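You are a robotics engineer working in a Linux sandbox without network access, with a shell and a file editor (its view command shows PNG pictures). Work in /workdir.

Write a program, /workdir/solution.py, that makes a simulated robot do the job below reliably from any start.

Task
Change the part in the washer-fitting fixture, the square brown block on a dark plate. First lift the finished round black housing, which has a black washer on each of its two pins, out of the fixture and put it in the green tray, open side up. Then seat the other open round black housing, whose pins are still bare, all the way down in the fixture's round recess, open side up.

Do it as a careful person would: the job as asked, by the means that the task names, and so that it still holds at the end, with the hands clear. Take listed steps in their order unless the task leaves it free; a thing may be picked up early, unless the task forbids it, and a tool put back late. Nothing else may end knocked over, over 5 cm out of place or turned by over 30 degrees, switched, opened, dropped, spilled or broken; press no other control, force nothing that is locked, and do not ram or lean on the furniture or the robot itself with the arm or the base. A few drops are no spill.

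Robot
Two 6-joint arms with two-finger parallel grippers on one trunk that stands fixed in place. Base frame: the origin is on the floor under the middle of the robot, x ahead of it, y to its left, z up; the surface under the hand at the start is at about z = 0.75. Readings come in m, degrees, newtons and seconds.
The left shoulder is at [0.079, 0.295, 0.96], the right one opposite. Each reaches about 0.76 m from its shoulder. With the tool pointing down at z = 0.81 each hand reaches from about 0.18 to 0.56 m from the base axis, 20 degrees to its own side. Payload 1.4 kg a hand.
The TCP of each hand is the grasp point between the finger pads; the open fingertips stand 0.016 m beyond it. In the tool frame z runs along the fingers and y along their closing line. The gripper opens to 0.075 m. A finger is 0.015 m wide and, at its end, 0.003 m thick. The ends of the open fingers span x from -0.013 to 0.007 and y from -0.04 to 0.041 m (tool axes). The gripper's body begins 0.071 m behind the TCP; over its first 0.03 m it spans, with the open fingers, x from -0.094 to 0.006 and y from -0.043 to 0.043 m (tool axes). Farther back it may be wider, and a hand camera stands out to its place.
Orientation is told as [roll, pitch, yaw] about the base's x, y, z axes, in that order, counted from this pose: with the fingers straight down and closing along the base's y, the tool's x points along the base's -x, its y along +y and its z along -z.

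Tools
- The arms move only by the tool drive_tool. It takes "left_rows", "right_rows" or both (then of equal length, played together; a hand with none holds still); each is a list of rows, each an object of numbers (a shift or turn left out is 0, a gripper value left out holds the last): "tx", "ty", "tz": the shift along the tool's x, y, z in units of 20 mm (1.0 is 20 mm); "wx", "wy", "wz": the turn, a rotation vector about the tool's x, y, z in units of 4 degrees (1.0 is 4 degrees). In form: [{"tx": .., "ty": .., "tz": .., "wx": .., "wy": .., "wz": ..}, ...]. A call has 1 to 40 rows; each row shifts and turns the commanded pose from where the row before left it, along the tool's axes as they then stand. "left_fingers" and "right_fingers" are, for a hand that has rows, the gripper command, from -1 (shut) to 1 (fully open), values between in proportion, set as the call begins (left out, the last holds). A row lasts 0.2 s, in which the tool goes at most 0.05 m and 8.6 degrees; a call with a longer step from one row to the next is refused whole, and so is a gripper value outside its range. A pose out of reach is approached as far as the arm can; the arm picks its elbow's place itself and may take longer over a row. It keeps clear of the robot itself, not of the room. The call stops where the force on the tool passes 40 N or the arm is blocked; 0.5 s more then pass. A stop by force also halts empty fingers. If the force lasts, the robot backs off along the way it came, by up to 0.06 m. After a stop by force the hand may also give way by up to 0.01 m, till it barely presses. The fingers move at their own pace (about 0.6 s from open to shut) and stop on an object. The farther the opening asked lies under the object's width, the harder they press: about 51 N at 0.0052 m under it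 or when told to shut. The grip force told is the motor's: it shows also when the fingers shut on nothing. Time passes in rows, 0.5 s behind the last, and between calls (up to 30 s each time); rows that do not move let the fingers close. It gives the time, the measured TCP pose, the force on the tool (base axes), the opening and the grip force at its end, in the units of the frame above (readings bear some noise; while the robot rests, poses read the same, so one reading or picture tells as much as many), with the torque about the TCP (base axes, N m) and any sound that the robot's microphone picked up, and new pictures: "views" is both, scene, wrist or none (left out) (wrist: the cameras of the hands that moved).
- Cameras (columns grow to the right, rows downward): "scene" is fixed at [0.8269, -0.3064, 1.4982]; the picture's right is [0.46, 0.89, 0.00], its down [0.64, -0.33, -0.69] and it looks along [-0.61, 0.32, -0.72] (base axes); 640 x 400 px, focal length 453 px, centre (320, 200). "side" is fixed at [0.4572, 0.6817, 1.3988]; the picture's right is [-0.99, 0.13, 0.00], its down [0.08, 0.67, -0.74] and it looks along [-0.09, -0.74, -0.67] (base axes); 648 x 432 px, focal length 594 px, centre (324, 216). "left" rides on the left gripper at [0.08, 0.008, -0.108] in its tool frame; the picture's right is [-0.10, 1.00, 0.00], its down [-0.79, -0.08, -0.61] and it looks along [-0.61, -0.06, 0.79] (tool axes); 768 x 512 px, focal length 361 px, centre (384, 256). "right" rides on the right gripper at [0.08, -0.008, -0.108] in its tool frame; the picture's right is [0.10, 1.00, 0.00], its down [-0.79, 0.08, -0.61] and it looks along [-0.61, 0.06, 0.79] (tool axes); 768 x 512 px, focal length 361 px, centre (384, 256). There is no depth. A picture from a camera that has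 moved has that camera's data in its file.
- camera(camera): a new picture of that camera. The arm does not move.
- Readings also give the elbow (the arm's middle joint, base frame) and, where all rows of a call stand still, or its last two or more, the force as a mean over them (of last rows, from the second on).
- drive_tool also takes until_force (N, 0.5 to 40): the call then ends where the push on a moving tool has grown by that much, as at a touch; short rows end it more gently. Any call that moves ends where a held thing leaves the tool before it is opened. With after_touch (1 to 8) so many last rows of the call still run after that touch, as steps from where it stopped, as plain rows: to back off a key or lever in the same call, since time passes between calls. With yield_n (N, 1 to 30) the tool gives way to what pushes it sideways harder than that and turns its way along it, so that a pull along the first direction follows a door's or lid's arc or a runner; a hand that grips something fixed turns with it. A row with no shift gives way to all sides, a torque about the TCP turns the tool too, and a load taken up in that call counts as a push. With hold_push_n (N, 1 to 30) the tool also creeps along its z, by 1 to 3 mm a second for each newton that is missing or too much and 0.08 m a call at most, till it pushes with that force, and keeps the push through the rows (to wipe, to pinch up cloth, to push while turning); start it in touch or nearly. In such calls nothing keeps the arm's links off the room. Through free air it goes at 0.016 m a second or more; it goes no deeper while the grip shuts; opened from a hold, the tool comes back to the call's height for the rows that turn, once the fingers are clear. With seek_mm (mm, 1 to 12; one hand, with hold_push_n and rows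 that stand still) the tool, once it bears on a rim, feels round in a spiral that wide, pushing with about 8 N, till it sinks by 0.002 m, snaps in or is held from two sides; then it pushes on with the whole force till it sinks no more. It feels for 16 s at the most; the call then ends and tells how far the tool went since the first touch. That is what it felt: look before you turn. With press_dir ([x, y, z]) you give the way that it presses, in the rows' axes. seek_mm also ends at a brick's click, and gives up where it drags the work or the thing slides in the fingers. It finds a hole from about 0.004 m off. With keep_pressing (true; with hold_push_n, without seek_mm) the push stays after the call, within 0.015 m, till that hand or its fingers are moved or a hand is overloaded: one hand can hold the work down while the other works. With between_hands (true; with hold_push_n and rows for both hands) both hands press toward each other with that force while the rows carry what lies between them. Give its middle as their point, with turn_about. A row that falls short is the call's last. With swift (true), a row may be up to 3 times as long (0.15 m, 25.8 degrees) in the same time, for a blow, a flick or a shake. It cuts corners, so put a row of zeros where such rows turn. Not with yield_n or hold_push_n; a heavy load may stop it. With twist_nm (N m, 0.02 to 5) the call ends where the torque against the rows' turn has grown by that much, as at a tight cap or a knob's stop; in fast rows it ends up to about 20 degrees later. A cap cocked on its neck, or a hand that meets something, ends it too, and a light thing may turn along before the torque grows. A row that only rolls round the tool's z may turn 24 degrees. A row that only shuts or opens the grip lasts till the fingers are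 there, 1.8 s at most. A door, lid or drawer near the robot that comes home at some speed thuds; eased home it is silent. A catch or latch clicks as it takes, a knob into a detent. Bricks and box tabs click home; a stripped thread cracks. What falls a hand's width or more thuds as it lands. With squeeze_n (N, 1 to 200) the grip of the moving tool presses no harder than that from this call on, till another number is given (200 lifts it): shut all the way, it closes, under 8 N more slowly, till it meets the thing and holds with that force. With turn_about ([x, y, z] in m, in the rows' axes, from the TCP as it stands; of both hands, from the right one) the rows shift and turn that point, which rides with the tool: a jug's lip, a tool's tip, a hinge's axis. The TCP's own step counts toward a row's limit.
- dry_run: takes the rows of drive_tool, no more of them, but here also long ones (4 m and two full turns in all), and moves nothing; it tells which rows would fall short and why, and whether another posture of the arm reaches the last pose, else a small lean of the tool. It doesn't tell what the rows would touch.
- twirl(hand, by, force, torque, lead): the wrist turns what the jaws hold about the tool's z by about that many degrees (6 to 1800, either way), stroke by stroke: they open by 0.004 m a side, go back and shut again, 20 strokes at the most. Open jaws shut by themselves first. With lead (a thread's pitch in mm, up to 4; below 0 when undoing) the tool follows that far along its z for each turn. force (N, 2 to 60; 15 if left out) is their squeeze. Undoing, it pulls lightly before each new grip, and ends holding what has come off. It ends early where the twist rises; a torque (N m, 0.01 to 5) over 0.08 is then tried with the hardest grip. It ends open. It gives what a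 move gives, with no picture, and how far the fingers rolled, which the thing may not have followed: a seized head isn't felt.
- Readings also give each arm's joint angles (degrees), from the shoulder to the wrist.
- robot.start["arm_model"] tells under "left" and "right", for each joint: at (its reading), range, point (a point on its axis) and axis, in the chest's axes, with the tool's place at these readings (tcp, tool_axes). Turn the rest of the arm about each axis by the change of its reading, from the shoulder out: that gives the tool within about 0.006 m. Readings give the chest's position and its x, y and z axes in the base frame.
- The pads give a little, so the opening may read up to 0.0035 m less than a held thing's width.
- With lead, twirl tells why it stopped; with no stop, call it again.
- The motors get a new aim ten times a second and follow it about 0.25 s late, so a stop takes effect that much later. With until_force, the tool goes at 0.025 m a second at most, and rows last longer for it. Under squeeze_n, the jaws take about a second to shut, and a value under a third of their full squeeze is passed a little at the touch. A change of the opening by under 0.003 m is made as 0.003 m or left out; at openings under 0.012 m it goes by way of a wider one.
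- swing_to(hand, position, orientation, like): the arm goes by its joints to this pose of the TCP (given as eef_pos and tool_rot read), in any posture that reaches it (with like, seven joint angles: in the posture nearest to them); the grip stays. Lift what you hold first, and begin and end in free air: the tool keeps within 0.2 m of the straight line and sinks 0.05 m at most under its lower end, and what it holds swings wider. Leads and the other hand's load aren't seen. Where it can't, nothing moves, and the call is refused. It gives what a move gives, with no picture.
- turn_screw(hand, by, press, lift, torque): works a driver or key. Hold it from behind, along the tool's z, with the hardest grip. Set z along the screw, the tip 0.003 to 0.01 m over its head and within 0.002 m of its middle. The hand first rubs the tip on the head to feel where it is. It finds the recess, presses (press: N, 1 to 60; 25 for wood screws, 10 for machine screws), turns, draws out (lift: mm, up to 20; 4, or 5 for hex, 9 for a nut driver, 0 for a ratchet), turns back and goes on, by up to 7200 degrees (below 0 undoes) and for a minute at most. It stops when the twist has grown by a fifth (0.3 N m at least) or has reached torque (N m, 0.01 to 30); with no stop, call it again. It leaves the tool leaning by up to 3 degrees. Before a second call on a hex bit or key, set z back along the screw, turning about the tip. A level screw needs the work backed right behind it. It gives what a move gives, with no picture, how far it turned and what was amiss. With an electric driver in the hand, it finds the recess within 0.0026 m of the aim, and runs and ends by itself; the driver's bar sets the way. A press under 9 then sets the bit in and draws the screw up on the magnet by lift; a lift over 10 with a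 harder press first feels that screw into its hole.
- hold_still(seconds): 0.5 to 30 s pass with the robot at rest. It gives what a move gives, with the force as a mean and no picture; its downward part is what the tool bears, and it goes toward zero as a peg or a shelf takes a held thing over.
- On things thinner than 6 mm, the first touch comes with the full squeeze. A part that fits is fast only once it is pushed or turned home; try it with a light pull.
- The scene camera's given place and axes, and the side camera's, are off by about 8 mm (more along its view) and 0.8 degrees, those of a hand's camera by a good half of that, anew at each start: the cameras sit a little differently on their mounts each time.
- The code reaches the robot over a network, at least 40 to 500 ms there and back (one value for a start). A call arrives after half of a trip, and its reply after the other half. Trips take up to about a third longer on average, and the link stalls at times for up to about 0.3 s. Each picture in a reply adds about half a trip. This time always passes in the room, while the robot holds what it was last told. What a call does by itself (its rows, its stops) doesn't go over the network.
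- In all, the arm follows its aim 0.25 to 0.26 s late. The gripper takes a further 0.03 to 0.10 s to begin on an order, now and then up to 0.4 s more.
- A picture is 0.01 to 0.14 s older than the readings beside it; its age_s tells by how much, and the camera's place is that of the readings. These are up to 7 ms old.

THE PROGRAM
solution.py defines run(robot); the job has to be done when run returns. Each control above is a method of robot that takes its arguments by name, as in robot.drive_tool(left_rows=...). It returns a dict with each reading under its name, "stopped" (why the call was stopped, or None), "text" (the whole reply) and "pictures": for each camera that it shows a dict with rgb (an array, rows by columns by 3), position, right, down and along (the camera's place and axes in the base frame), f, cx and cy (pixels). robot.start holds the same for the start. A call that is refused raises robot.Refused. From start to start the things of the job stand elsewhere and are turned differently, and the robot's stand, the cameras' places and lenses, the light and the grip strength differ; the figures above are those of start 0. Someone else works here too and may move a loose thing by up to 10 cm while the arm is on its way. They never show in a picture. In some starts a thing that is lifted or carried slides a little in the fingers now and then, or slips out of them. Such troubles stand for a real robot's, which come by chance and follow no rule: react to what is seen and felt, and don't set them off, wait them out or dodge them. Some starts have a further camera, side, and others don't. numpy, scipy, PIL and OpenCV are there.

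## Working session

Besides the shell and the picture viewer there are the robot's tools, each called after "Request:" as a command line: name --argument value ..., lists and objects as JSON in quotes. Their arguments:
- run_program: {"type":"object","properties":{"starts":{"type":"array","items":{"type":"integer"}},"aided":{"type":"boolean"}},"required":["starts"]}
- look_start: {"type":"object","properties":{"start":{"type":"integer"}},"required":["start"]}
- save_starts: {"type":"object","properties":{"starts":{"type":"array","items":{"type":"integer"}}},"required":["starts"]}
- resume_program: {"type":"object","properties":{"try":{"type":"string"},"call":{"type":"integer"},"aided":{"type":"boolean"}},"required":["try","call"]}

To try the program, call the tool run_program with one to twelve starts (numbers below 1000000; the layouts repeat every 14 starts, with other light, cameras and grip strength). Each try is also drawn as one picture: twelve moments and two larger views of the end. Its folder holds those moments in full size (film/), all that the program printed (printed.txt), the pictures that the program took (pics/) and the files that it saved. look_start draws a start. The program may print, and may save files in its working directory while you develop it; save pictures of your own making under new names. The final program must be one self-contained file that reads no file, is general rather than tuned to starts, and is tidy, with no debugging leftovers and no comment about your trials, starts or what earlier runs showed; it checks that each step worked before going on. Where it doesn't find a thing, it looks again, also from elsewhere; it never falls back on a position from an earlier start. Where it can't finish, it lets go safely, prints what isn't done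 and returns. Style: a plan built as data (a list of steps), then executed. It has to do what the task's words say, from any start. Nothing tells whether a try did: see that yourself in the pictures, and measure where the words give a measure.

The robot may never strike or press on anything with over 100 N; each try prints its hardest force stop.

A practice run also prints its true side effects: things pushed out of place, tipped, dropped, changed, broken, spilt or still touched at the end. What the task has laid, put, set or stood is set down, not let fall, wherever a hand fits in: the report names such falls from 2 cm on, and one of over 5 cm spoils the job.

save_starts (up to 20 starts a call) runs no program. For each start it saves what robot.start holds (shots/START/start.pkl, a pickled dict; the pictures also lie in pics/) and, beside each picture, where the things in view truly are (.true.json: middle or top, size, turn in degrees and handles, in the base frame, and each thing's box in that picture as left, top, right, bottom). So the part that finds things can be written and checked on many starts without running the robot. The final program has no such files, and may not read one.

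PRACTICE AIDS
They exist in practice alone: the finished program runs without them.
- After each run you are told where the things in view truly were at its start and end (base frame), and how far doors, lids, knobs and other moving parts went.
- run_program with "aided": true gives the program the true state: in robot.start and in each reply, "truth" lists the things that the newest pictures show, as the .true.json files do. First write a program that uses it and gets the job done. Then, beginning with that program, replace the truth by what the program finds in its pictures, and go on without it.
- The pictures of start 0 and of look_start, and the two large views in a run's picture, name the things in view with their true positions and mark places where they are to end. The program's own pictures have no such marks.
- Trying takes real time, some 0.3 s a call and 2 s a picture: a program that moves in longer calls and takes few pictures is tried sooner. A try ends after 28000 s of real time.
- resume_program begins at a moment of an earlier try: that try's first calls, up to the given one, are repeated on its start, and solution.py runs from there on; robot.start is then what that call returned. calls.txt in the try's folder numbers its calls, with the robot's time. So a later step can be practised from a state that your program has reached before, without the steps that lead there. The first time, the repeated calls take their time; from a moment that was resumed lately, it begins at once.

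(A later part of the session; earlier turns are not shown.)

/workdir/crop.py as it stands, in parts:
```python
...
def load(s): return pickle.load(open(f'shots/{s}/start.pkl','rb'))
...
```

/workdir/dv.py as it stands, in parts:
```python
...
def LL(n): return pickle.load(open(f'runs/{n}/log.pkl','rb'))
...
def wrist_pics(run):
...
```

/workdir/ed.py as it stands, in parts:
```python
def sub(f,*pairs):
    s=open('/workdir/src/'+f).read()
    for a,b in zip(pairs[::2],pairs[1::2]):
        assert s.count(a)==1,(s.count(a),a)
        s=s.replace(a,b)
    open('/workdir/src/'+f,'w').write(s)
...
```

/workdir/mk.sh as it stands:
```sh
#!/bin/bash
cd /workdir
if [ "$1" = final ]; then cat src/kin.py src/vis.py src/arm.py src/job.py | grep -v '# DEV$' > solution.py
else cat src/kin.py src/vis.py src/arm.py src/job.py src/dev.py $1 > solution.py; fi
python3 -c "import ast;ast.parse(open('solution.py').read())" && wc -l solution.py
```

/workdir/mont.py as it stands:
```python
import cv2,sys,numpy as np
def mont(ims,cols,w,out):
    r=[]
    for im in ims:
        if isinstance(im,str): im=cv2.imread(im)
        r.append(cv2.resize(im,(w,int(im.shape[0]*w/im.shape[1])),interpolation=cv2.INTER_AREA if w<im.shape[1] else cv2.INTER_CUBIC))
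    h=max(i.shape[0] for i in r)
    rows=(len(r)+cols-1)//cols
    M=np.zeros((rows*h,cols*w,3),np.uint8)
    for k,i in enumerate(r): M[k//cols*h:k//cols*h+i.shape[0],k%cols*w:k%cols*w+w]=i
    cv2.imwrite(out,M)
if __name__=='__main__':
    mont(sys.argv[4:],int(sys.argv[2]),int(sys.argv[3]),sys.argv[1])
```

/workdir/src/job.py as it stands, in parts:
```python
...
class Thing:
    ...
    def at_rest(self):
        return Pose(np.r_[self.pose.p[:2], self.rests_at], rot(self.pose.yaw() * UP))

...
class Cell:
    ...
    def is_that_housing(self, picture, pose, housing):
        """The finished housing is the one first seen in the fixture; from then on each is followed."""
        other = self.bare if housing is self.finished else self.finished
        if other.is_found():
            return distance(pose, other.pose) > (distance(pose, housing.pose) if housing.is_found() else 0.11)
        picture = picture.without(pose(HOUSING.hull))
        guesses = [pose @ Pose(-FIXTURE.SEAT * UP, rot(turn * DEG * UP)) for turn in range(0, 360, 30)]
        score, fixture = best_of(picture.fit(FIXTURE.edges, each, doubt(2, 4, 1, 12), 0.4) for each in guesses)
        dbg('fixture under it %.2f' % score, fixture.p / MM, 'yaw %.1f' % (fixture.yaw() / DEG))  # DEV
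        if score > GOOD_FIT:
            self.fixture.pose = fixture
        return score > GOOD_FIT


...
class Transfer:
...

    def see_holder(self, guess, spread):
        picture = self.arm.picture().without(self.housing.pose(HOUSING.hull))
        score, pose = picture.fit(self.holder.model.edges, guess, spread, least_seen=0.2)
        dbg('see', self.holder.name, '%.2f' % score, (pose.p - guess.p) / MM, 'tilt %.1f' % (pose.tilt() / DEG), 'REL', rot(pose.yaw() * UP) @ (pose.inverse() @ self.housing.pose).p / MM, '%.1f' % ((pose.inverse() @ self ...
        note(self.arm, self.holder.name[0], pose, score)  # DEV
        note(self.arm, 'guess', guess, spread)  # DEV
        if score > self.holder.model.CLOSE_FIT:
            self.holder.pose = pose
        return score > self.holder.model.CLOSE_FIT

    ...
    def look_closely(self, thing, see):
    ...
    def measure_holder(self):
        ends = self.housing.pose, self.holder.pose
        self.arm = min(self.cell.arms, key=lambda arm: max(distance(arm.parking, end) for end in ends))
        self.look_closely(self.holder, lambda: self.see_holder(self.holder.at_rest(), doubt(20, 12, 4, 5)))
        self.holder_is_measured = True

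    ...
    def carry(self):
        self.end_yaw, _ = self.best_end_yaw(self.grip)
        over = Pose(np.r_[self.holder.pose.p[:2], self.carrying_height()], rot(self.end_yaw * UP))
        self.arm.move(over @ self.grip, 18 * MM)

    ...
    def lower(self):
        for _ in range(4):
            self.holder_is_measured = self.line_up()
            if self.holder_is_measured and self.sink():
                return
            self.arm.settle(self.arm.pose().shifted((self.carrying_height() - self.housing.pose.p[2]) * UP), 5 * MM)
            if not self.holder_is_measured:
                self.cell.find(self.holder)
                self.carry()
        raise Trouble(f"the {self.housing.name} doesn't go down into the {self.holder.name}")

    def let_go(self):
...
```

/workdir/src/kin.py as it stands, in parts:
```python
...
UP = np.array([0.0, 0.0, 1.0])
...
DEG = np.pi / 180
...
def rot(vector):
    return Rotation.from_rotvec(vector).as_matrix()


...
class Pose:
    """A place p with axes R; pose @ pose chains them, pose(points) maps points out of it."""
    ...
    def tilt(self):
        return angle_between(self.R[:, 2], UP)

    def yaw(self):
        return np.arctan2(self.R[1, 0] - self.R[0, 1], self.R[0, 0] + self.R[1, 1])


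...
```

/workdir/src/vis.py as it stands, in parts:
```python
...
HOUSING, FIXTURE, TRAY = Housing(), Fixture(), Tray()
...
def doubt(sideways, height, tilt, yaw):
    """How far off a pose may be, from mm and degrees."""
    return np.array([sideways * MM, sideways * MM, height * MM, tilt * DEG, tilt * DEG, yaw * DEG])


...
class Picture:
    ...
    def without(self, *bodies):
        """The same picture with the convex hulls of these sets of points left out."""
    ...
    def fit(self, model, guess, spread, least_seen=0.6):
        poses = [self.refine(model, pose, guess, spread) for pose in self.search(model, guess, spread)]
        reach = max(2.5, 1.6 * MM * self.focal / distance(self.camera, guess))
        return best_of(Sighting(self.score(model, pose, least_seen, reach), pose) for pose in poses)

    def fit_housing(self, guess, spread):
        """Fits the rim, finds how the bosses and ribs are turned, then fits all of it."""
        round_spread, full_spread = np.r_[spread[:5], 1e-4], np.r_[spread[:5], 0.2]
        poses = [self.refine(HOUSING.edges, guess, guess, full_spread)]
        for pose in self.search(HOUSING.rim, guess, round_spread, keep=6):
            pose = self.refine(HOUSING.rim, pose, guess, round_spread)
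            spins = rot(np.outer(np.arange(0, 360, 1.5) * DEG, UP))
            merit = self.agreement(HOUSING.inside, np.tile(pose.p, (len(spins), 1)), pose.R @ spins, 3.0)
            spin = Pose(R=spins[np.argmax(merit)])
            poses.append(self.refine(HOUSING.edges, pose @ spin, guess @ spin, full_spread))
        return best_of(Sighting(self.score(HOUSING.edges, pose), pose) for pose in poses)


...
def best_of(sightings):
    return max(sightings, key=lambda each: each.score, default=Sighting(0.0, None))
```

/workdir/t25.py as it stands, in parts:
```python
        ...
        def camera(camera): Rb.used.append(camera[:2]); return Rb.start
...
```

```bash
cd /workdir && cat > t26.py <<'E'
# margin between quarter turns on the close look at the empty fixture
from dv import *
import glob,sys
from multiprocessing import Pool
def one(d):
    a=d.split('/')[1]
    try: L=LL(a); N=pickle.load(open(f'runs/{a}/notes.pkl','rb'))
    except Exception as e: return a+' -'
    F=[n for n in N if n[0]=='fit' and n[5]=='f' and L[n[4]][1][n[1]+'_grip_width']>0.07]
    if not F: return a+' none'
    n=F[0]; G=[m for m in N if m[0]=='fit' and m[5]=='guess' and m[4]==n[4]]
    pic,r,T=wrist_pics(a)(n[4],n[1])
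    g=pic.camera@Pose(G[0][2],G[0][3]) if G else pic.camera@Pose(n[2],n[3])
    out=[]
    for t in (0,90,180,270):
        s,p=pic.fit(FIXTURE.edges,g@Pose(R=rot(t*DEG*UP)),doubt(20,12,4,5),0.2)
        out.append('%.2f/%4.1f/%4.0f'%(s,p.tilt()/DEG,p.yaw()/DEG))
    return a+'  '+'  '.join(out)
with Pool(8) as p:
    for l in p.map(one,sorted(glob.glob('runs/01[1267]*'))): print(l)
E
nproc; time python3 t26.py
```

```text
2
011_start0  0.83/ 4.4/   2  0.54/ 7.0/  94  0.63/ 5.3/-179  0.51/ 6.5/ -86
011_start10  0.88/ 0.2/  -0  0.54/ 3.5/  92  0.65/ 3.3/ 180  0.55/ 3.1/ -89
011_start3  0.91/ 0.9/   3  0.59/ 7.7/  90  0.70/ 1.3/-176  0.60/ 3.6/ -85
011_start4  0.99/ 2.7/   4  0.70/ 4.0/  97  0.78/ 3.1/-176  0.64/ 2.2/ -84
011_start6  0.99/ 5.8/  -1  0.67/ 9.0/  92  0.79/ 5.3/ 179  0.64/ 7.3/ -89
011_start7  0.86/ 2.1/   1  0.56/ 1.4/  91  0.64/ 3.4/-179  0.55/ 5.7/ -87
011_start8  0.93/ 4.8/   1  0.66/ 9.2/  93  0.73/ 3.0/-179  0.64/ 7.0/ -87
011_start9  0.99/ 2.6/   6  0.66/ 5.6/  99  0.79/ 2.9/-174  0.64/ 4.3/ -82
012_start11  0.99/ 3.8/  -5  0.67/ 9.2/  88  0.78/ 3.8/ 176  0.65/ 7.9/ -93
012_start12  0.78/ 6.2/  -0  0.48/ 6.8/  87  0.62/ 8.6/ 180  0.42/ 9.2/ -89
012_start13  0.97/ 2.3/   0  0.59/ 2.9/  88  0.77/ 6.4/-180  0.61/ 2.4/ -88
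012_start23  0.98/ 2.1/   6  0.68/ 6.1/  99  0.78/ 3.2/-174  0.62/ 3.7/ -82
012_start24  0.89/ 0.5/  -0  0.55/ 4.6/  92  0.64/ 3.7/ 180  0.57/ 2.1/ -89
012_start29  0.74/ 3.9/   2  0.52/ 2.8/  95  0.58/ 7.8/-179  0.46/ 0.6/ -86
012_start30  0.99/ 1.9/   2  0.65/ 3.2/  95  0.79/ 2.1/-177  0.66/ 2.7/ -86
012_start33  0.99/ 0.5/  -1  0.67/ 5.4/  92  0.78/ 0.3/ 180  0.66/ 4.1/ -89
012_start42  0.95/ 4.1/   2  0.67/ 8.6/  94  0.69/ 3.5/-179  0.59/ 7.3/ -87
012_start45  0.98/ 1.0/   3  0.66/ 5.4/  95  0.78/ 1.2/-177  0.67/ 4.0/ -85
016_start100  0.80/ 0.7/   2  0.59/ 9.0/  92  0.59/ 2.0/-178  0.51/ 2.6/ -87
016_start119  0.98/ 0.8/   1  0.70/ 7.0/  94  0.78/ 0.5/-179  0.66/ 5.7/ -87
016_start16  0.79/ 2.2/   1  0.59/ 6.3/  90  0.61/ 2.6/-179  0.44/ 2.9/ -89
016_start60  0.94/ 2.1/   3  0.65/ 4.6/  96  0.74/ 4.3/-177  0.59/ 2.2/ -85
017_start200  0.98/ 2.1/   3  0.68/ 5.4/  95  0.77/ 4.2/-177  0.65/ 3.0/ -85
017_start201  0.93/ 0.6/  -1  0.62/ 5.9/  92  0.72/ 2.2/ 179  0.61/ 4.2/ -89
017_start202  0.98/ 5.3/  -1  0.68/ 8.0/  92  0.78/ 6.0/ 180  0.64/ 6.9/ -89
017_start203  0.98/ 1.0/   1  0.67/ 6.4/  93  0.77/ 0.8/-179  0.64/ 5.1/ -88
017_start204  0.98/ 5.1/  -0  0.68/ 9.7/  92  0.77/ 4.7/-180  0.66/ 8.9/ -88
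017_start205  0.99/ 2.4/   6  0.67/ 5.7/  99  0.78/ 2.9/-173  0.65/ 4.2/ -82
017_start206  0.76/ 0.8/  -0  0.51/ 4.0/  92  0.60/ 4.0/ 180  0.46/ 4.9/ -89
017_start207  0.99/ 3.5/  -5  0.70/ 9.4/  88  0.78/ 1.5/ 175  0.65/ 7.8/ -93
017_start208  0.80/ 8.3/   1  0.55/ 3.1/  93  0.62/11.3/-179  0.55/ 7.8/ -87
017_start209  0.99/ 2.7/   1  0.67/ 6.4/  94  0.78/ 3.2/-179  0.65/ 4.9/ -87
017_start210  0.74/ 5.1/-179  0.63/ 7.9/ -87  0.98/ 4.5/   1  0.60/ 7.2/  93
017_start211  0.88/ 4.5/   2  0.60/ 2.6/  95  0.65/ 6.3/-178  0.55/ 1.6/ -86
real	1m2.967s
user	1m48.817s
sys	0m10.705s
```

```bash
cd /workdir && cat > /tmp/e.py <<'E'
import sys; sys.path.insert(0,'/workdir')
from ed import *
sub('job','''    def see_holder(self, guess, spread):
        picture = self.arm.picture().without(self.housing.pose(HOUSING.hull))
        score, pose = picture.fit(self.holder.model.edges, guess, spread, least_seen=0.2)
''','''    def see_holder(self, guess, spread, turns=(0,)):
        picture = self.arm.picture().without(self.housing.pose(HOUSING.hull))
        score, pose = picture.fit_turned(self.holder.model.edges, guess, turns, spread, least_seen=0.2)
''','''        self.look_closely(self.holder, lambda: self.see_holder(self.holder.at_rest(), doubt(20, 12, 4, 5)))
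''','''        turns = range(0, 360, 90)  # from afar, the sides of a holder look alike
        self.look_closely(self.holder, lambda: self.see_holder(self.holder.at_rest(), doubt(20, 12, 4, 5), turns))
''','''        guesses = [pose @ Pose(-FIXTURE.SEAT * UP, rot(turn * DEG * UP)) for turn in range(0, 360, 30)]
        score, fixture = best_of(picture.fit(FIXTURE.edges, each, doubt(2, 4, 1, 12), 0.4) for each in guesses)
''','''        under = pose @ Pose(-FIXTURE.SEAT * UP)
        score, fixture = picture.fit_turned(FIXTURE.edges, under, range(0, 360, 30), doubt(2, 4, 1, 12), 0.4)
''','''                self.carry()
        raise Trouble''','''                self.carry()
        self.holder_is_measured = False
        raise Trouble''')
sub('vis','''    def fit_housing(self''','''    def fit_turned(self, model, guess, turns, spread, least_seen):
        """The best fit, with the guess turned by each of these degrees."""
        return best_of(self.fit(model, guess @ Pose(R=rot(turn * DEG * UP)), spread, least_seen) for turn in turns)

    def fit_housing(self''')
E
cat ed.py; python3 /tmp/e.py; ./mk.sh
```

```text
def sub(f,*pairs):
    s=open('/workdir/src/'+f).read()
    for a,b in zip(pairs[::2],pairs[1::2]):
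        assert s.count(a)==1,(s.count(a),a)
        s=s.replace(a,b)
    open('/workdir/src/'+f,'w').write(s)
def span(f,a,b,new):
    s=open('/workdir/src/'+f).read(); i=s.index(a); j=s.index(b,i) if b else len(s)
    open('/workdir/src/'+f,'w').write(s[:i]+new+s[j:])
1067 solution.pyTraceback (most recent call last):
  File "/tmp/e.py", line 3, in <module>
    sub('job','''    def see_holder(self, guess, spread):
    ~~~^^^^^^^^^^^^^^^^^^^^^^^^^^^^^^^^^^^^^^^^^^^^^^^^^^
            picture = self.arm.picture().without(self.housing.pose(HOUSING.hull))
            ^^^^^^^^^^^^^^^^^^^^^^^^^^^^^^^^^^^^^^^^^^^^^^^^^^^^^^^^^^^^^^^^^^^^^
    ...<13 lines>...
            self.holder_is_measured = False
            ^^^^^^^^^^^^^^^^^^^^^^^^^^^^^^^
            raise Trouble''')
            ^^^^^^^^^^^^^^^^^
  File "/workdir/ed.py", line 2, in sub
    s=open('/workdir/src/'+f).read()
      ~~~~^^^^^^^^^^^^^^^^^^^
FileNotFoundError: [Errno 2] No such file or directory: '/workdir/src/job'
```

```bash
cd /workdir && sed -i "s/sub('job'/sub('job.py'/;s/sub('vis'/sub('vis.py'/" /tmp/e.py && python3 /tmp/e.py && ./mk.sh && cat src/kin.py
```

```text
1073 solution.py
"""Changes the part in the washer-fitting fixture.

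The finished housing goes from the fixture into the green tray, then the bare housing is seated in the fixture.
Things are located by fitting edge models to the pictures. A hand pinches a housing by its wall and is steered by
its own camera, which sees housing and holder together. make_plan lists the steps; run carries them out.
"""
import copy
import itertools
from collections import namedtuple
from contextlib import suppress
from functools import partial

import cv2
import numpy as np
from scipy import ndimage
from scipy.spatial.transform import Rotation

UP = np.array([0.0, 0.0, 1.0])
FINGERS_DOWN = np.diag([-1.0, 1.0, -1.0])
MM = 0.001
DEG = np.pi / 180
BENCH = 0.75


# ---------------------------------------------------------------- geometry

def rot(vector):
    return Rotation.from_rotvec(vector).as_matrix()


def rotvec(matrix):
    return Rotation.from_matrix(matrix).as_rotvec()


def unit(vectors):
    return vectors / np.maximum(np.linalg.norm(vectors, axis=-1, keepdims=True), 1e-12)


def dot(a, b):
    return np.sum(a * b, axis=-1)


def heading(angle):
    angle = np.asarray(angle, float)
    return np.stack([np.cos(angle), np.sin(angle), np.zeros_like(angle)], axis=-1)


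def angle_about(axis, a, b):
    return np.arctan2(dot(axis, np.cross(a, b)), dot(a, b) - dot(a, axis) * dot(b, axis))


def angle_between(a, b):
    return np.arctan2(np.linalg.norm(np.cross(a, b), axis=-1), dot(a, b))


def turn_onto(a, b):
    """The shortest rotation that takes direction a to direction b."""
    return rot(unit(np.cross(a, b)) * angle_between(a, b))


def tool_axes(yaw, pitch):
    return rot(np.multiply.outer(yaw, UP)) @ rot(np.multiply.outer(pitch, [0, 1, 0])) @ FINGERS_DOWN


class Pose:
    """A place p with axes R; pose @ pose chains them, pose(points) maps points out of it."""

    def __init__(self, p=(0, 0, 0), R=np.eye(3)):
        self.p, self.R = np.array(p, float), np.array(R, float)

    def __call__(self, points):
        return np.asarray(points) @ self.R.T + self.p

    def __matmul__(self, other):
        return Pose(self(other.p), self.R @ other.R)

    def inverse(self):
        return Pose(-self.p @ self.R, self.R.T)

    def shifted(self, by):
        return Pose(self.p + by, self.R)

    def tilt(self):
        return angle_between(self.R[:, 2], UP)

    def yaw(self):
        return np.arctan2(self.R[1, 0] - self.R[0, 1], self.R[0, 0] + self.R[1, 1])


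def distance(a, b):
    return np.linalg.norm(a.p - b.p)


class Chain:
    """Closed-form kinematics of an arm: a swivel, three parallel hinges and a two-joint wrist."""

    def __init__(self, start, side):
        model = start["arm_model"][side]
        chest = Pose(start["chest position"], np.transpose(start["chest axes"]))
        used = [i for i, axis in enumerate(model["axis"]) if np.linalg.norm(axis) > 0.5]
        self.at = np.radians(model["at"])[used]
        self.low, self.high = np.radians(model["range"])[used].T
        self.low[2], self.high[2] = 24 * DEG, 138 * DEG  # neither stretched out nor folded on itself
        self.point = chest(np.array(model["point"])[used])
        self.axis = unit(np.array(model["axis"])[used] @ chest.R.T)
        self.tool = chest @ Pose(model["tcp"], np.transpose(model["tool_axes"]))
        self.wrist = self.point[5] + self.axis[5] * dot(self.point[4] - self.point[5], self.axis[5])

    def joints(self, *poses):
        """A row of joint angles for each tool pose."""
        point, axis, hinge = self.point, self.axis, self.axis[1]
        turn = np.array([each.R for each in poses]) @ self.tool.R.T
        wrist = np.array([each.p for each in poses]) + turn @ (self.wrist - self.tool.p) - point[0]
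        swivel = angle_about(axis[0], self.wrist - point[0], wrist)
        back = rot(-swivel[:, None] * axis[0])
        turn, wrist = back @ turn, point[0] + dot(back, wrist[:, None])
        sixth = turn @ axis[5]
        fifth = unit(np.cross(hinge, sixth)) * np.sign(dot(np.cross(hinge, axis[5]), axis[4]))
        hinges = angle_about(hinge, axis[4], fifth)
        bent = rot(hinges[:, None] * hinge)
        span = wrist + bent @ (point[3] - self.wrist) - point[1]
        upper, fore = point[2] - point[1], point[3] - point[2]
        cosine = (dot(span, span) - upper @ upper - fore @ fore) / 2 / np.sqrt(upper @ upper * (fore @ fore))
        rest = angle_about(hinge, upper, fore)
        elbow = np.sign(rest) * np.arccos(np.clip(cosine, -1, 1)) - rest
        shoulder = angle_about(hinge, upper + rot(elbow[:, None] * hinge) @ fore, span)
        return self.at + np.stack([swivel, shoulder, np.where(cosine > 1, -np.pi, elbow),
                                   hinges - shoulder - elbow, angle_about(fifth, bent @ axis[5], sixth),
                                   angle_about(sixth, fifth, turn @ axis[4])], axis=1)

    def tool_at(self, joints):
        pose = self.tool
        for point, axis, turn in list(zip(self.point, self.axis, joints - self.at))[::-1]:
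            pose = Pose(point, rot(axis * turn)) @ pose.shifted(-point)
        return pose
```

Request:
run_program --starts '[210,300,301,302,303,304,305,306,307,308,309,310]'

```text
start 210: the program ran to its end; ended at 135 s after 74 calls; force stops 0; side effects: none; picture: runs/018_start210/film.png
truly, at the start (base frame, m): fully fitted round housing middle [0.52, 0.069, 0.8], turned -90.0 degrees; pass tray top [0.347, -0.189, 0.754], turned 41.0 degrees; empty round housing middle [0.329, 0.255, 0.775], turned 21.0 degrees; brown nest top [0.52, 0.07, 0.775], turned -90.0 degrees; rubber washer middle [0.541, 0.099, 0.81], turned -90.0 degrees; rubber washer middle [0.541, 0.049, 0.81], turned -90.0 degrees; pass tray middle [0.347, -0.189, 0.77], turned 41.0 degrees; brown nest fixture middle [0.523, 0.066, 0.769], turned -90.0 degrees; tablet button middle [0.63, 0.342, 0.761], slid to -0.0 (shut 0.0, open 0.001); tablet middle [0.596, 0.446, 0.799], turned -9.0 degrees; housing cover middle [0.595, -0.14, 0.765], turned -90.0 degrees
truly, at the end (base frame, m): fully fitted round housing middle [0.347, -0.189, 0.779], turned -42.0 degrees; pass tray top [0.347, -0.189, 0.754], turned 41.0 degrees; empty round housing middle [0.521, 0.07, 0.8], turned 37.0 degrees; brown nest top [0.52, 0.07, 0.775], turned -90.0 degrees; rubber washer middle [0.377, -0.187, 0.789], turned -42.0 degrees; rubber washer middle [0.338, -0.154, 0.789], turned -42.0 degrees; pass tray middle [0.347, -0.189, 0.77], turned 41.0 degrees; tablet middle [0.596, 0.446, 0.799], turned -9.0 degrees; housing cover middle [0.595, -0.14, 0.765], turned -90.0 degrees; tablet button middle [0.63, 0.342, 0.761], slid to -0.0 (shut 0.0, open 0.001); brown nest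 fixture middle [0.523, 0.066, 0.769], turned -90.0 degrees
truly, parts that move: tablet button slides from 0 (shut) to 1 (open) mm: -0 at the start, -0 to -0 on the way, -0 at the end; console power switch turns from 0 (shut) to 50 (open) degrees: 50 at the start, 50 to 50 on the way, 50 at the end; inspect button slides from 0 (shut) to 3 (open) mm: -0 at the start, -0 to -0 on the way, -0 at the end; green button slides from 0 (shut) to 3 (open) mm: -0 at the start, -0 to -0 on the way, -0 at the end; black box lid turns from 0 (shut) to 170 (open) degrees: -0 at the start, -0 to -0 on the way, -0 at the end
Trying to seat the bare housing in the fixture: the bare housing is no longer where it was.
The part is changed.

start 300: the program ran to its end; ended at 160 s after 78 calls; force stops 0; side effects: none; picture: runs/018_start300/film.png
truly, at the start (base frame, m): fully fitted round housing middle [0.52, 0.019, 0.8], turned -90.0 degrees; pass tray top [0.364, -0.289, 0.754], turned -112.0 degrees; empty round housing middle [0.356, 0.314, 0.775], turned 0.0 degrees; brown nest top [0.52, 0.02, 0.775], turned -90.0 degrees; pass tray middle [0.364, -0.289, 0.77], turned -112.0 degrees; rubber washer middle [0.541, 0.049, 0.81], turned -90.0 degrees; rubber washer middle [0.541, -0.001, 0.81], turned -90.0 degrees; brown nest fixture middle [0.523, 0.016, 0.769], turned -90.0 degrees; housing cover middle [0.595, -0.19, 0.765], turned -90.0 degrees; tablet button middle [0.63, 0.292, 0.761], slid to -0.0 (shut 0.0, open 0.001); tablet middle [0.596, 0.396, 0.799], turned -9.0 degrees
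truly, at the end (base frame, m): fully fitted round housing middle [0.366, -0.288, 0.779], turned -24.0 degrees; pass tray top [0.364, -0.289, 0.754], turned -112.0 degrees; empty round housing middle [0.52, 0.019, 0.8], turned 29.0 degrees; brown nest top [0.52, 0.02, 0.775], turned -90.0 degrees; rubber washer middle [0.347, -0.257, 0.789], turned -24.0 degrees; rubber washer middle [0.393, -0.277, 0.789], turned -24.0 degrees; pass tray middle [0.364, -0.289, 0.77], turned -112.0 degrees; tablet middle [0.596, 0.396, 0.799], turned -9.0 degrees; housing cover middle [0.595, -0.19, 0.765], turned -90.0 degrees; tablet button middle [0.63, 0.292, 0.761], slid to -0.0 (shut 0.0, open 0.001); black box lid middle [0.66, 0.484, 0.806], turned to -0.0 degrees (shut 0.0, open 170.0)
truly, parts that move: tablet button slides from 0 (shut) to 1 (open) mm: -0 at the start, -0 to -0 on the way, -0 at the end; black box lid turns from 0 (shut) to 170 (open) degrees: -0 at the start, -0 to -0 on the way, -0 at the end; console power switch turns from 0 (shut) to 50 (open) degrees: 50 at the start, 50 to 50 on the way, 50 at the end; inspect button slides from 0 (shut) to 3 (open) mm: -0 at the start, -0 to -0 on the way, -0 at the end; green button slides from 0 (shut) to 3 (open) mm: -0 at the start, -0 to -0 on the way, -0 at the end
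Trying to seat the bare housing in the fixture: the bare housing is no longer where it was.
The part is changed.

start 301: the program ran to its end; ended at 136 s after 73 calls; force stops 0; side effects: none; picture: runs/018_start301/film.png
truly, at the start (base frame, m): fully fitted round housing middle [0.52, 0.019, 0.8], turned -90.0 degrees; pass tray top [0.318, -0.275, 0.754], turned -148.0 degrees; empty round housing middle [0.326, 0.286, 0.775], turned -88.0 degrees; brown nest top [0.52, 0.02, 0.775], turned -90.0 degrees; pass tray middle [0.318, -0.275, 0.77], turned -148.0 degrees; rubber washer middle [0.541, 0.049, 0.81], turned -90.0 degrees; rubber washer middle [0.541, -0.001, 0.81], turned -90.0 degrees; brown nest fixture middle [0.523, 0.016, 0.769], turned -90.0 degrees; housing cover middle [0.595, -0.19, 0.765], turned -90.0 degrees; tablet button middle [0.63, 0.292, 0.761], slid to -0.0 (shut 0.0, open 0.001); tablet middle [0.596, 0.396, 0.799], turned -9.0 degrees
truly, at the end (base frame, m): fully fitted round housing middle [0.318, -0.274, 0.779], turned -52.0 degrees; pass tray top [0.318, -0.275, 0.754], turned -148.0 degrees; empty round housing middle [0.52, 0.019, 0.8], turned -180.0 degrees; brown nest top [0.52, 0.02, 0.775], turned -90.0 degrees; rubber washer middle [0.347, -0.278, 0.789], turned -52.0 degrees; rubber washer middle [0.316, -0.238, 0.789], turned -52.0 degrees; pass tray middle [0.318, -0.275, 0.77], turned -148.0 degrees; tablet middle [0.596, 0.396, 0.799], turned -9.0 degrees; housing cover middle [0.595, -0.19, 0.765], turned -90.0 degrees; tablet button middle [0.63, 0.292, 0.761], slid to -0.0 (shut 0.0, open 0.001)
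truly, parts that move: tablet button slides from 0 (shut) to 1 (open) mm: -0 at the start, -0 to -0 on the way, -0 at the end; black box lid turns from 0 (shut) to 170 (open) degrees: -0 at the start, -0 to -0 on the way, -0 at the end; console power switch turns from 0 (shut) to 50 (open) degrees: 50 at the start, 50 to 50 on the way, 50 at the end; green button slides from 0 (shut) to 3 (open) mm: -0 at the start, -0 to -0 on the way, -0 at the end
Trying to seat the bare housing in the fixture: the bare housing is no longer where it was.
The part is changed.

start 302: the program ran to its end; ended at 134 s after 63 calls; force stops 0; side effects: none; picture: runs/018_start302/film.png
truly, at the start (base frame, m): fully fitted round housing middle [0.52, -0.031, 0.8], turned -90.0 degrees; pass tray top [0.334, -0.331, 0.754], turned 99.0 degrees; empty round housing middle [0.345, 0.208, 0.775], turned -155.0 degrees; brown nest top [0.52, -0.03, 0.775], turned -90.0 degrees; pass tray middle [0.334, -0.331, 0.77], turned 99.0 degrees; rubber washer middle [0.541, -0.051, 0.81], turned -90.0 degrees; brown nest fixture middle [0.523, -0.034, 0.769], turned -90.0 degrees; rubber washer middle [0.541, -0.001, 0.81], turned -90.0 degrees; housing cover middle [0.595, -0.24, 0.765], turned -90.0 degrees
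truly, at the end (base frame, m): fully fitted round housing middle [0.337, -0.33, 0.779], turned -7.0 degrees; pass tray top [0.334, -0.331, 0.754], turned 99.0 degrees; empty round housing middle [0.52, -0.03, 0.8], turned 125.0 degrees; brown nest top [0.52, -0.03, 0.775], turned -90.0 degrees; rubber washer middle [0.31, -0.306, 0.789], turned -7.0 degrees; rubber washer middle [0.36, -0.312, 0.789], turned -7.0 degrees; pass tray middle [0.334, -0.331, 0.77], turned 99.0 degrees; tablet middle [0.596, 0.346, 0.799], turned -9.0 degrees; housing cover middle [0.595, -0.24, 0.765], turned -90.0 degrees; brown nest fixture middle [0.522, -0.034, 0.769], turned -90.0 degrees; tablet button middle [0.63, 0.242, 0.761], slid to -0.0 (shut 0.0, open 0.001); black box lid middle [0.66, 0.434, 0.806], turned to -0.0 degrees (shut 0.0, open 170.0)
truly, parts that move: tablet button slides from 0 (shut) to 1 (open) mm: -0 at the start, -0 to -0 on the way, -0 at the end; black box lid turns from 0 (shut) to 170 (open) degrees: -0 at the start, -0 to -0 on the way, -0 at the end; green button slides from 0 (shut) to 3 (open) mm: -0 at the start, -0 to -0 on the way, -0 at the end; console power switch turns from 0 (shut) to 50 (open) degrees: 50 at the start, 50 to 50 on the way, 50 at the end
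The part is changed.

start 303: the program ran to its end; ended at 170 s after 75 calls; force stops 0; side effects: none; picture: runs/018_start303/film.png
truly, at the start (base frame, m): fully fitted round housing middle [0.57, 0.019, 0.8], turned -90.0 degrees; pass tray top [0.418, -0.224, 0.754], turned 155.0 degrees; empty round housing middle [0.437, 0.261, 0.775], turned -120.0 degrees; brown nest top [0.57, 0.02, 0.775], turned -90.0 degrees; pass tray middle [0.418, -0.224, 0.77], turned 155.0 degrees; rubber washer middle [0.591, 0.049, 0.81], turned -90.0 degrees; rubber washer middle [0.591, -0.001, 0.81], turned -90.0 degrees; brown nest fixture middle [0.573, 0.016, 0.769], turned -90.0 degrees
truly, at the end (base frame, m): fully fitted round housing middle [0.419, -0.224, 0.779], turned -31.0 degrees; pass tray top [0.418, -0.224, 0.754], turned 155.0 degrees; empty round housing middle [0.571, 0.019, 0.8], turned -176.0 degrees; brown nest top [0.57, 0.02, 0.775], turned -90.0 degrees; rubber washer middle [0.404, -0.191, 0.789], turned -31.0 degrees; rubber washer middle [0.448, -0.217, 0.789], turned -31.0 degrees; pass tray middle [0.418, -0.224, 0.77], turned 155.0 degrees; tablet middle [0.646, 0.396, 0.799], turned -9.0 degrees; housing cover middle [0.645, -0.19, 0.765], turned -90.0 degrees; tablet button middle [0.68, 0.292, 0.761], slid to -0.0 (shut 0.0, open 0.001)
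truly, parts that move: tablet button slides from 0 (shut) to 1 (open) mm: -0 at the start, -0 to -0 on the way, -0 at the end; console power switch turns from 0 (shut) to 50 (open) degrees: 50 at the start, 50 to 50 on the way, 50 at the end; inspect button slides from 0 (shut) to 3 (open) mm: -0 at the start, -0 to -0 on the way, -0 at the end; green button slides from 0 (shut) to 3 (open) mm: -0 at the start, -0 to -0 on the way, -0 at the end; black box lid turns from 0 (shut) to 170 (open) degrees: -0 at the start, -0 to -0 on the way, -0 at the end
The part is changed.

start 304: the program ran to its end; ended at 118 s after 66 calls; force stops 0; side effects: none; picture: runs/018_start304/film.png
truly, at the start (base frame, m): fully fitted round housing middle [0.47, 0.069, 0.8], turned -90.0 degrees; pass tray top [0.351, -0.271, 0.754], turned 144.0 degrees; empty round housing middle [0.345, 0.288, 0.775], turned 140.0 degrees; brown nest top [0.47, 0.07, 0.775], turned -90.0 degrees; pass tray middle [0.351, -0.271, 0.77], turned 144.0 degrees; rubber washer middle [0.491, 0.049, 0.81], turned -90.0 degrees; rubber washer middle [0.491, 0.099, 0.81], turned -90.0 degrees; housing cover middle [0.545, -0.14, 0.765], turned -90.0 degrees; brown nest fixture middle [0.473, 0.066, 0.769], turned -90.0 degrees; tablet button middle [0.58, 0.342, 0.761], slid to -0.0 (shut 0.0, open 0.001); tablet middle [0.546, 0.446, 0.799], turned -9.0 degrees
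truly, at the end (base frame, m): fully fitted round housing middle [0.353, -0.27, 0.779], turned -28.0 degrees; pass tray top [0.351, -0.271, 0.754], turned 144.0 degrees; empty round housing middle [0.469, 0.069, 0.8], turned 166.0 degrees; brown nest top [0.47, 0.07, 0.775], turned -90.0 degrees; rubber washer middle [0.337, -0.237, 0.789], turned -28.0 degrees; rubber washer middle [0.382, -0.261, 0.789], turned -28.0 degrees; pass tray middle [0.351, -0.271, 0.77], turned 144.0 degrees; tablet middle [0.546, 0.446, 0.799], turned -9.0 degrees; tablet button middle [0.58, 0.342, 0.761], slid to -0.0 (shut 0.0, open 0.001); housing cover middle [0.545, -0.14, 0.765], turned -90.0 degrees; brown nest fixture middle [0.472, 0.066, 0.769], turned -90.0 degrees; green push-button switch middle [0.651, 0.376, 0.767], turned -23.0 degrees; reject tray middle [0.56, -0.595, 0.77], turned -90.0 degrees; black accessory box middle [0.61, 0.533, 0.777], turned -99.0 degrees
truly, parts that move: tablet button slides from 0 (shut) to 1 (open) mm: -0 at the start, -0 to -0 on the way, -0 at the end; console power switch turns from 0 (shut) to 50 (open) degrees: 50 at the start, 50 to 50 on the way, 50 at the end; inspect button slides from 0 (shut) to 3 (open) mm: -0 at the start, -0 to -0 on the way, -0 at the end; black box lid turns from 0 (shut) to 170 (open) degrees: -0 at the start, -0 to -0 on the way, -0 at the end; clear button slides from 0 (shut) to 3 (open) mm: -0 at the start, -0 to -0 on the way, -0 at the end; green button slides from 0 (shut) to 3 (open) mm: -0 at the start, -0 to -0 on the way, -0 at the end
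The part is changed.

start 305: the program ran to its end; ended at 140 s after 88 calls; force stops 0; side effects: none; picture: runs/018_start305/film.png
truly, at the start (base frame, m): fully fitted round housing middle [0.52, -0.031, 0.8], turned -90.0 degrees; pass tray top [0.308, -0.293, 0.754], turned 101.0 degrees; empty round housing middle [0.353, 0.184, 0.775], turned 117.0 degrees; brown nest top [0.52, -0.03, 0.775], turned -90.0 degrees; pass tray middle [0.308, -0.293, 0.77], turned 101.0 degrees; rubber washer middle [0.541, -0.051, 0.81], turned -90.0 degrees; rubber washer middle [0.541, -0.001, 0.81], turned -90.0 degrees; brown nest fixture middle [0.523, -0.034, 0.769], turned -90.0 degrees; housing cover middle [0.595, -0.24, 0.765], turned -90.0 degrees
truly, at the end (base frame, m): fully fitted round housing middle [0.309, -0.291, 0.779], turned -7.0 degrees; pass tray top [0.308, -0.293, 0.754], turned 101.0 degrees; empty round housing middle [0.519, -0.03, 0.8], turned 165.0 degrees; brown nest top [0.52, -0.03, 0.775], turned -90.0 degrees; rubber washer middle [0.282, -0.267, 0.789], turned -7.0 degrees; rubber washer middle [0.332, -0.272, 0.789], turned -7.0 degrees; pass tray middle [0.308, -0.293, 0.77], turned 101.0 degrees; tablet middle [0.596, 0.346, 0.799], turned -9.0 degrees; housing cover middle [0.595, -0.24, 0.765], turned -90.0 degrees; tablet button middle [0.63, 0.242, 0.761], slid to -0.0 (shut 0.0, open 0.001); black accessory box middle [0.66, 0.433, 0.777], turned -99.0 degrees
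truly, parts that move: tablet button slides from 0 (shut) to 1 (open) mm: -0 at the start, -0 to -0 on the way, -0 at the end; black box lid turns from 0 (shut) to 170 (open) degrees: -0 at the start, -0 to -0 on the way, -0 at the end; console power switch turns from 0 (shut) to 50 (open) degrees: 50 at the start, 50 to 50 on the way, 50 at the end; reset button slides from 0 (shut) to 3 (open) mm: -0 at the start, -0 to -0 on the way, -0 at the end; green button slides from 0 (shut) to 3 (open) mm: -0 at the start, -0 to -0 on the way, -0 at the end
Trying to put the finished housing in the green tray: the right arm stopped short (stopped in row 10 (right hand): the held thing left the tool; the commanded pose is now the measured one).
The part is changed.

start 306: the program ran to its end; ended at 141 s after 76 calls; force stops 0; side effects: none; picture: runs/018_start306/film.png
truly, at the start (base frame, m): fully fitted round housing middle [0.52, 0.069, 0.8], turned -90.0 degrees; pass tray top [0.363, -0.175, 0.754], turned 156.0 degrees; empty round housing middle [0.377, 0.256, 0.775], turned 106.0 degrees; brown nest top [0.52, 0.07, 0.775], turned -90.0 degrees; pass tray middle [0.363, -0.175, 0.77], turned 156.0 degrees; rubber washer middle [0.541, 0.099, 0.81], turned -90.0 degrees; rubber washer middle [0.541, 0.049, 0.81], turned -90.0 degrees; brown nest fixture middle [0.523, 0.066, 0.769], turned -90.0 degrees; tablet button middle [0.63, 0.342, 0.761], slid to -0.0 (shut 0.0, open 0.001); tablet middle [0.596, 0.446, 0.799], turned -9.0 degrees; housing cover middle [0.595, -0.14, 0.765], turned -90.0 degrees; green push-button switch middle [0.701, 0.376, 0.767], turned -23.0 degrees
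truly, at the end (base frame, m): fully fitted round housing middle [0.364, -0.174, 0.779], turned -19.0 degrees; pass tray top [0.363, -0.175, 0.754], turned 156.0 degrees; empty round housing middle [0.519, 0.071, 0.8], turned 96.0 degrees; brown nest top [0.52, 0.07, 0.775], turned -90.0 degrees; rubber washer middle [0.342, -0.144, 0.789], turned -19.0 degrees; rubber washer middle [0.39, -0.16, 0.789], turned -19.0 degrees; pass tray middle [0.363, -0.175, 0.77], turned 156.0 degrees; tablet middle [0.596, 0.446, 0.799], turned -9.0 degrees; tablet button middle [0.63, 0.342, 0.761], slid to -0.0 (shut 0.0, open 0.001); brown nest fixture middle [0.523, 0.067, 0.769], turned -90.0 degrees; housing cover middle [0.595, -0.14, 0.765], turned -90.0 degrees; black box lid middle [0.66, 0.535, 0.806], turned to -0.0 degrees (shut 0.0, open 170.0)
truly, parts that move: tablet button slides from 0 (shut) to 1 (open) mm: -0 at the start, -0 to -0 on the way, -0 at the end; console power switch turns from 0 (shut) to 50 (open) degrees: 50 at the start, 50 to 50 on the way, 50 at the end; inspect button slides from 0 (shut) to 3 (open) mm: -0 at the start, -0 to -0 on the way, -0 at the end; green button slides from 0 (shut) to 3 (open) mm: -0 at the start, -0 to -0 on the way, -0 at the end; black box lid turns from 0 (shut) to 170 (open) degrees: -0 at the start, -0 to -0 on the way, -0 at the end
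Trying to seat the bare housing in the fixture: the bare housing is no longer where it was.
The part is changed.

start 307: the program ran to its end; ended at 111 s after 65 calls; force stops 0; side effects: none; picture: runs/018_start307/film.png
truly, at the start (base frame, m): fully fitted round housing middle [0.52, 0.019, 0.8], turned -90.0 degrees; pass tray top [0.302, -0.15, 0.754], turned -177.0 degrees; empty round housing middle [0.331, 0.273, 0.775], turned 8.0 degrees; brown nest top [0.52, 0.02, 0.775], turned -90.0 degrees; pass tray middle [0.302, -0.15, 0.77], turned -177.0 degrees; rubber washer middle [0.541, -0.001, 0.81], turned -90.0 degrees; rubber washer middle [0.541, 0.049, 0.81], turned -90.0 degrees; brown nest fixture middle [0.523, 0.016, 0.769], turned -90.0 degrees; housing cover middle [0.595, -0.19, 0.765], turned -90.0 degrees
truly, at the end (base frame, m): fully fitted round housing middle [0.302, -0.15, 0.779], turned 6.0 degrees; pass tray top [0.302, -0.15, 0.754], turned -177.0 degrees; empty round housing middle [0.521, 0.02, 0.8], turned 44.0 degrees; brown nest top [0.52, 0.02, 0.775], turned -90.0 degrees; rubber washer middle [0.27, -0.133, 0.789], turned 6.0 degrees; rubber washer middle [0.32, -0.127, 0.789], turned 6.0 degrees; pass tray middle [0.302, -0.15, 0.77], turned -177.0 degrees; tablet middle [0.596, 0.396, 0.799], turned -9.0 degrees; housing cover middle [0.595, -0.19, 0.765], turned -90.0 degrees
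truly, parts that move: black box lid turns from 0 (shut) to 170 (open) degrees: -0 at the start, -0 to -0 on the way, -0 at the end; tablet button slides from 0 (shut) to 1 (open) mm: -0 at the start, -0 to -0 on the way, -0 at the end; green button slides from 0 (shut) to 3 (open) mm: -0 at the start, -0 to -0 on the way, -0 at the end
The part is changed.

start 308: the program ran to its end; ended at 111 s after 64 calls; force stops 0; side effects: none; picture: runs/018_start308/film.png
truly, at the start (base frame, m): fully fitted round housing middle [0.52, 0.069, 0.8], turned -90.0 degrees; pass tray top [0.347, -0.189, 0.754], turned 40.0 degrees; empty round housing middle [0.33, 0.255, 0.775], turned 21.0 degrees; brown nest top [0.52, 0.07, 0.775], turned -90.0 degrees; pass tray middle [0.347, -0.189, 0.77], turned 40.0 degrees; rubber washer middle [0.541, 0.099, 0.81], turned -90.0 degrees; rubber washer middle [0.541, 0.049, 0.81], turned -90.0 degrees; brown nest fixture middle [0.523, 0.066, 0.769], turned -90.0 degrees; housing cover middle [0.595, -0.14, 0.765], turned -90.0 degrees; tablet button middle [0.63, 0.342, 0.761], slid to -0.0 (shut 0.0, open 0.001)
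truly, at the end (base frame, m): fully fitted round housing middle [0.348, -0.188, 0.779], turned -41.0 degrees; pass tray top [0.347, -0.189, 0.754], turned 40.0 degrees; empty round housing middle [0.522, 0.07, 0.8], turned 33.0 degrees; brown nest top [0.52, 0.07, 0.775], turned -90.0 degrees; rubber washer middle [0.378, -0.186, 0.789], turned -41.0 degrees; rubber washer middle [0.34, -0.153, 0.789], turned -41.0 degrees; pass tray middle [0.347, -0.189, 0.77], turned 40.0 degrees; tablet middle [0.596, 0.446, 0.799], turned -9.0 degrees; housing cover middle [0.595, -0.14, 0.765], turned -90.0 degrees; tablet button middle [0.63, 0.342, 0.761], slid to -0.0 (shut 0.0, open 0.001); brown nest fixture middle [0.523, 0.066, 0.769], turned -90.0 degrees
truly, parts that move: tablet button slides from 0 (shut) to 1 (open) mm: -0 at the start, -0 to -0 on the way, -0 at the end; green button slides from 0 (shut) to 3 (open) mm: -0 at the start, -0 to -0 on the way, -0 at the end; console power switch turns from 0 (shut) to 50 (open) degrees: 50 at the start, 50 to 50 on the way, 50 at the end; black box lid turns from 0 (shut) to 170 (open) degrees: -0 at the start, -0 to -0 on the way, -0 at the end
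The part is changed.

start 309: the program ran to its end; ended at 135 s after 68 calls; force stops 0; side effects: none; picture: runs/018_start309/film.png
truly, at the start (base frame, m): fully fitted round housing middle [0.57, 0.069, 0.8], turned -90.0 degrees; pass tray top [0.462, -0.191, 0.754], turned -25.0 degrees; empty round housing middle [0.426, 0.338, 0.775], turned -73.0 degrees; brown nest top [0.57, 0.07, 0.775], turned -90.0 degrees; pass tray middle [0.462, -0.191, 0.77], turned -25.0 degrees; rubber washer middle [0.591, 0.099, 0.81], turned -90.0 degrees; rubber washer middle [0.591, 0.049, 0.81], turned -90.0 degrees; brown nest fixture middle [0.573, 0.066, 0.769], turned -90.0 degrees; tablet middle [0.646, 0.446, 0.799], turned -9.0 degrees; housing cover middle [0.645, -0.14, 0.765], turned -90.0 degrees; tablet button middle [0.68, 0.342, 0.761], slid to -0.0 (shut 0.0, open 0.001)
truly, at the end (base frame, m): fully fitted round housing middle [0.462, -0.19, 0.779], turned -23.0 degrees; pass tray top [0.462, -0.191, 0.754], turned -25.0 degrees; empty round housing middle [0.569, 0.069, 0.8], turned -177.0 degrees; brown nest top [0.57, 0.07, 0.775], turned -90.0 degrees; rubber washer middle [0.443, -0.159, 0.789], turned -23.0 degrees; pass tray middle [0.462, -0.191, 0.77], turned -25.0 degrees; rubber washer middle [0.49, -0.178, 0.789], turned -23.0 degrees; tablet middle [0.646, 0.446, 0.799], turned -9.0 degrees; housing cover middle [0.645, -0.14, 0.765], turned -90.0 degrees
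truly, parts that move: tablet button slides from 0 (shut) to 1 (open) mm: -0 at the start, -0 to -0 on the way, -0 at the end; console power switch turns from 0 (shut) to 50 (open) degrees: 50 at the start, 50 to 50 on the way, 50 at the end; inspect button slides from 0 (shut) to 3 (open) mm: -0 at the start, -0 to -0 on the way, -0 at the end; reset button slides from 0 (shut) to 3 (open) mm: -0 at the start, -0 to -0 on the way, -0 at the end; clear button slides from 0 (shut) to 3 (open) mm: -0 at the start, -0 to -0 on the way, -0 at the end; green button slides from 0 (shut) to 3 (open) mm: -0 at the start, -0 to -0 on the way, -0 at the end; black box lid turns from 0 (shut) to 170 (open) degrees: -0 at the start, -0 to -0 on the way, -0 at the end
Trying to seat the bare housing in the fixture: the bare housing is no longer where it was.
The part is changed.

start 310: the program ran to its end; ended at 116 s after 63 calls; force stops 0; side effects: none; picture: runs/018_start310/film.png
truly, at the start (base frame, m): fully fitted round housing middle [0.52, -0.031, 0.8], turned -90.0 degrees; pass tray top [0.395, -0.389, 0.754], turned 96.0 degrees; empty round housing middle [0.317, 0.182, 0.775], turned -90.0 degrees; brown nest top [0.52, -0.03, 0.775], turned -90.0 degrees; pass tray middle [0.395, -0.389, 0.77], turned 96.0 degrees; rubber washer middle [0.541, -0.051, 0.81], turned -90.0 degrees; rubber washer middle [0.541, -0.001, 0.81], turned -90.0 degrees; brown nest fixture middle [0.523, -0.034, 0.769], turned -90.0 degrees; housing cover middle [0.595, -0.24, 0.765], turned -90.0 degrees; tablet button middle [0.63, 0.242, 0.761], slid to -0.0 (shut 0.0, open 0.001); tablet middle [0.596, 0.346, 0.799], turned -9.0 degrees
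truly, at the end (base frame, m): fully fitted round housing middle [0.396, -0.391, 0.779], turned -76.0 degrees; pass tray top [0.395, -0.389, 0.754], turned 96.0 degrees; empty round housing middle [0.52, -0.031, 0.8], turned -174.0 degrees; brown nest top [0.52, -0.03, 0.775], turned -90.0 degrees; rubber washer middle [0.409, -0.357, 0.789], turned -76.0 degrees; rubber washer middle [0.421, -0.406, 0.789], turned -76.0 degrees; pass tray middle [0.395, -0.389, 0.77], turned 96.0 degrees; tablet middle [0.596, 0.346, 0.799], turned -9.0 degrees; housing cover middle [0.595, -0.24, 0.765], turned -90.0 degrees; tablet button middle [0.63, 0.242, 0.761], slid to -0.0 (shut 0.0, open 0.001); black box lid middle [0.66, 0.434, 0.806], turned to -0.0 degrees (shut 0.0, open 170.0); black accessory box middle [0.66, 0.433, 0.777], turned -99.0 degrees; brown nest fixture middle [0.522, -0.034, 0.769], turned -90.0 degrees
truly, parts that move: tablet button slides from 0 (shut) to 1 (open) mm: -0 at the start, -0 to -0 on the way, -0 at the end; black box lid turns from 0 (shut) to 170 (open) degrees: -0 at the start, -0 to -0 on the way, -0 at the end; console power switch turns from 0 (shut) to 50 (open) degrees: 50 at the start, 50 to 50 on the way, 50 at the end; green button slides from 0 (shut) to 3 (open) mm: -0 at the start, -0 to -0 on the way, -0 at the end
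The part is changed.
```

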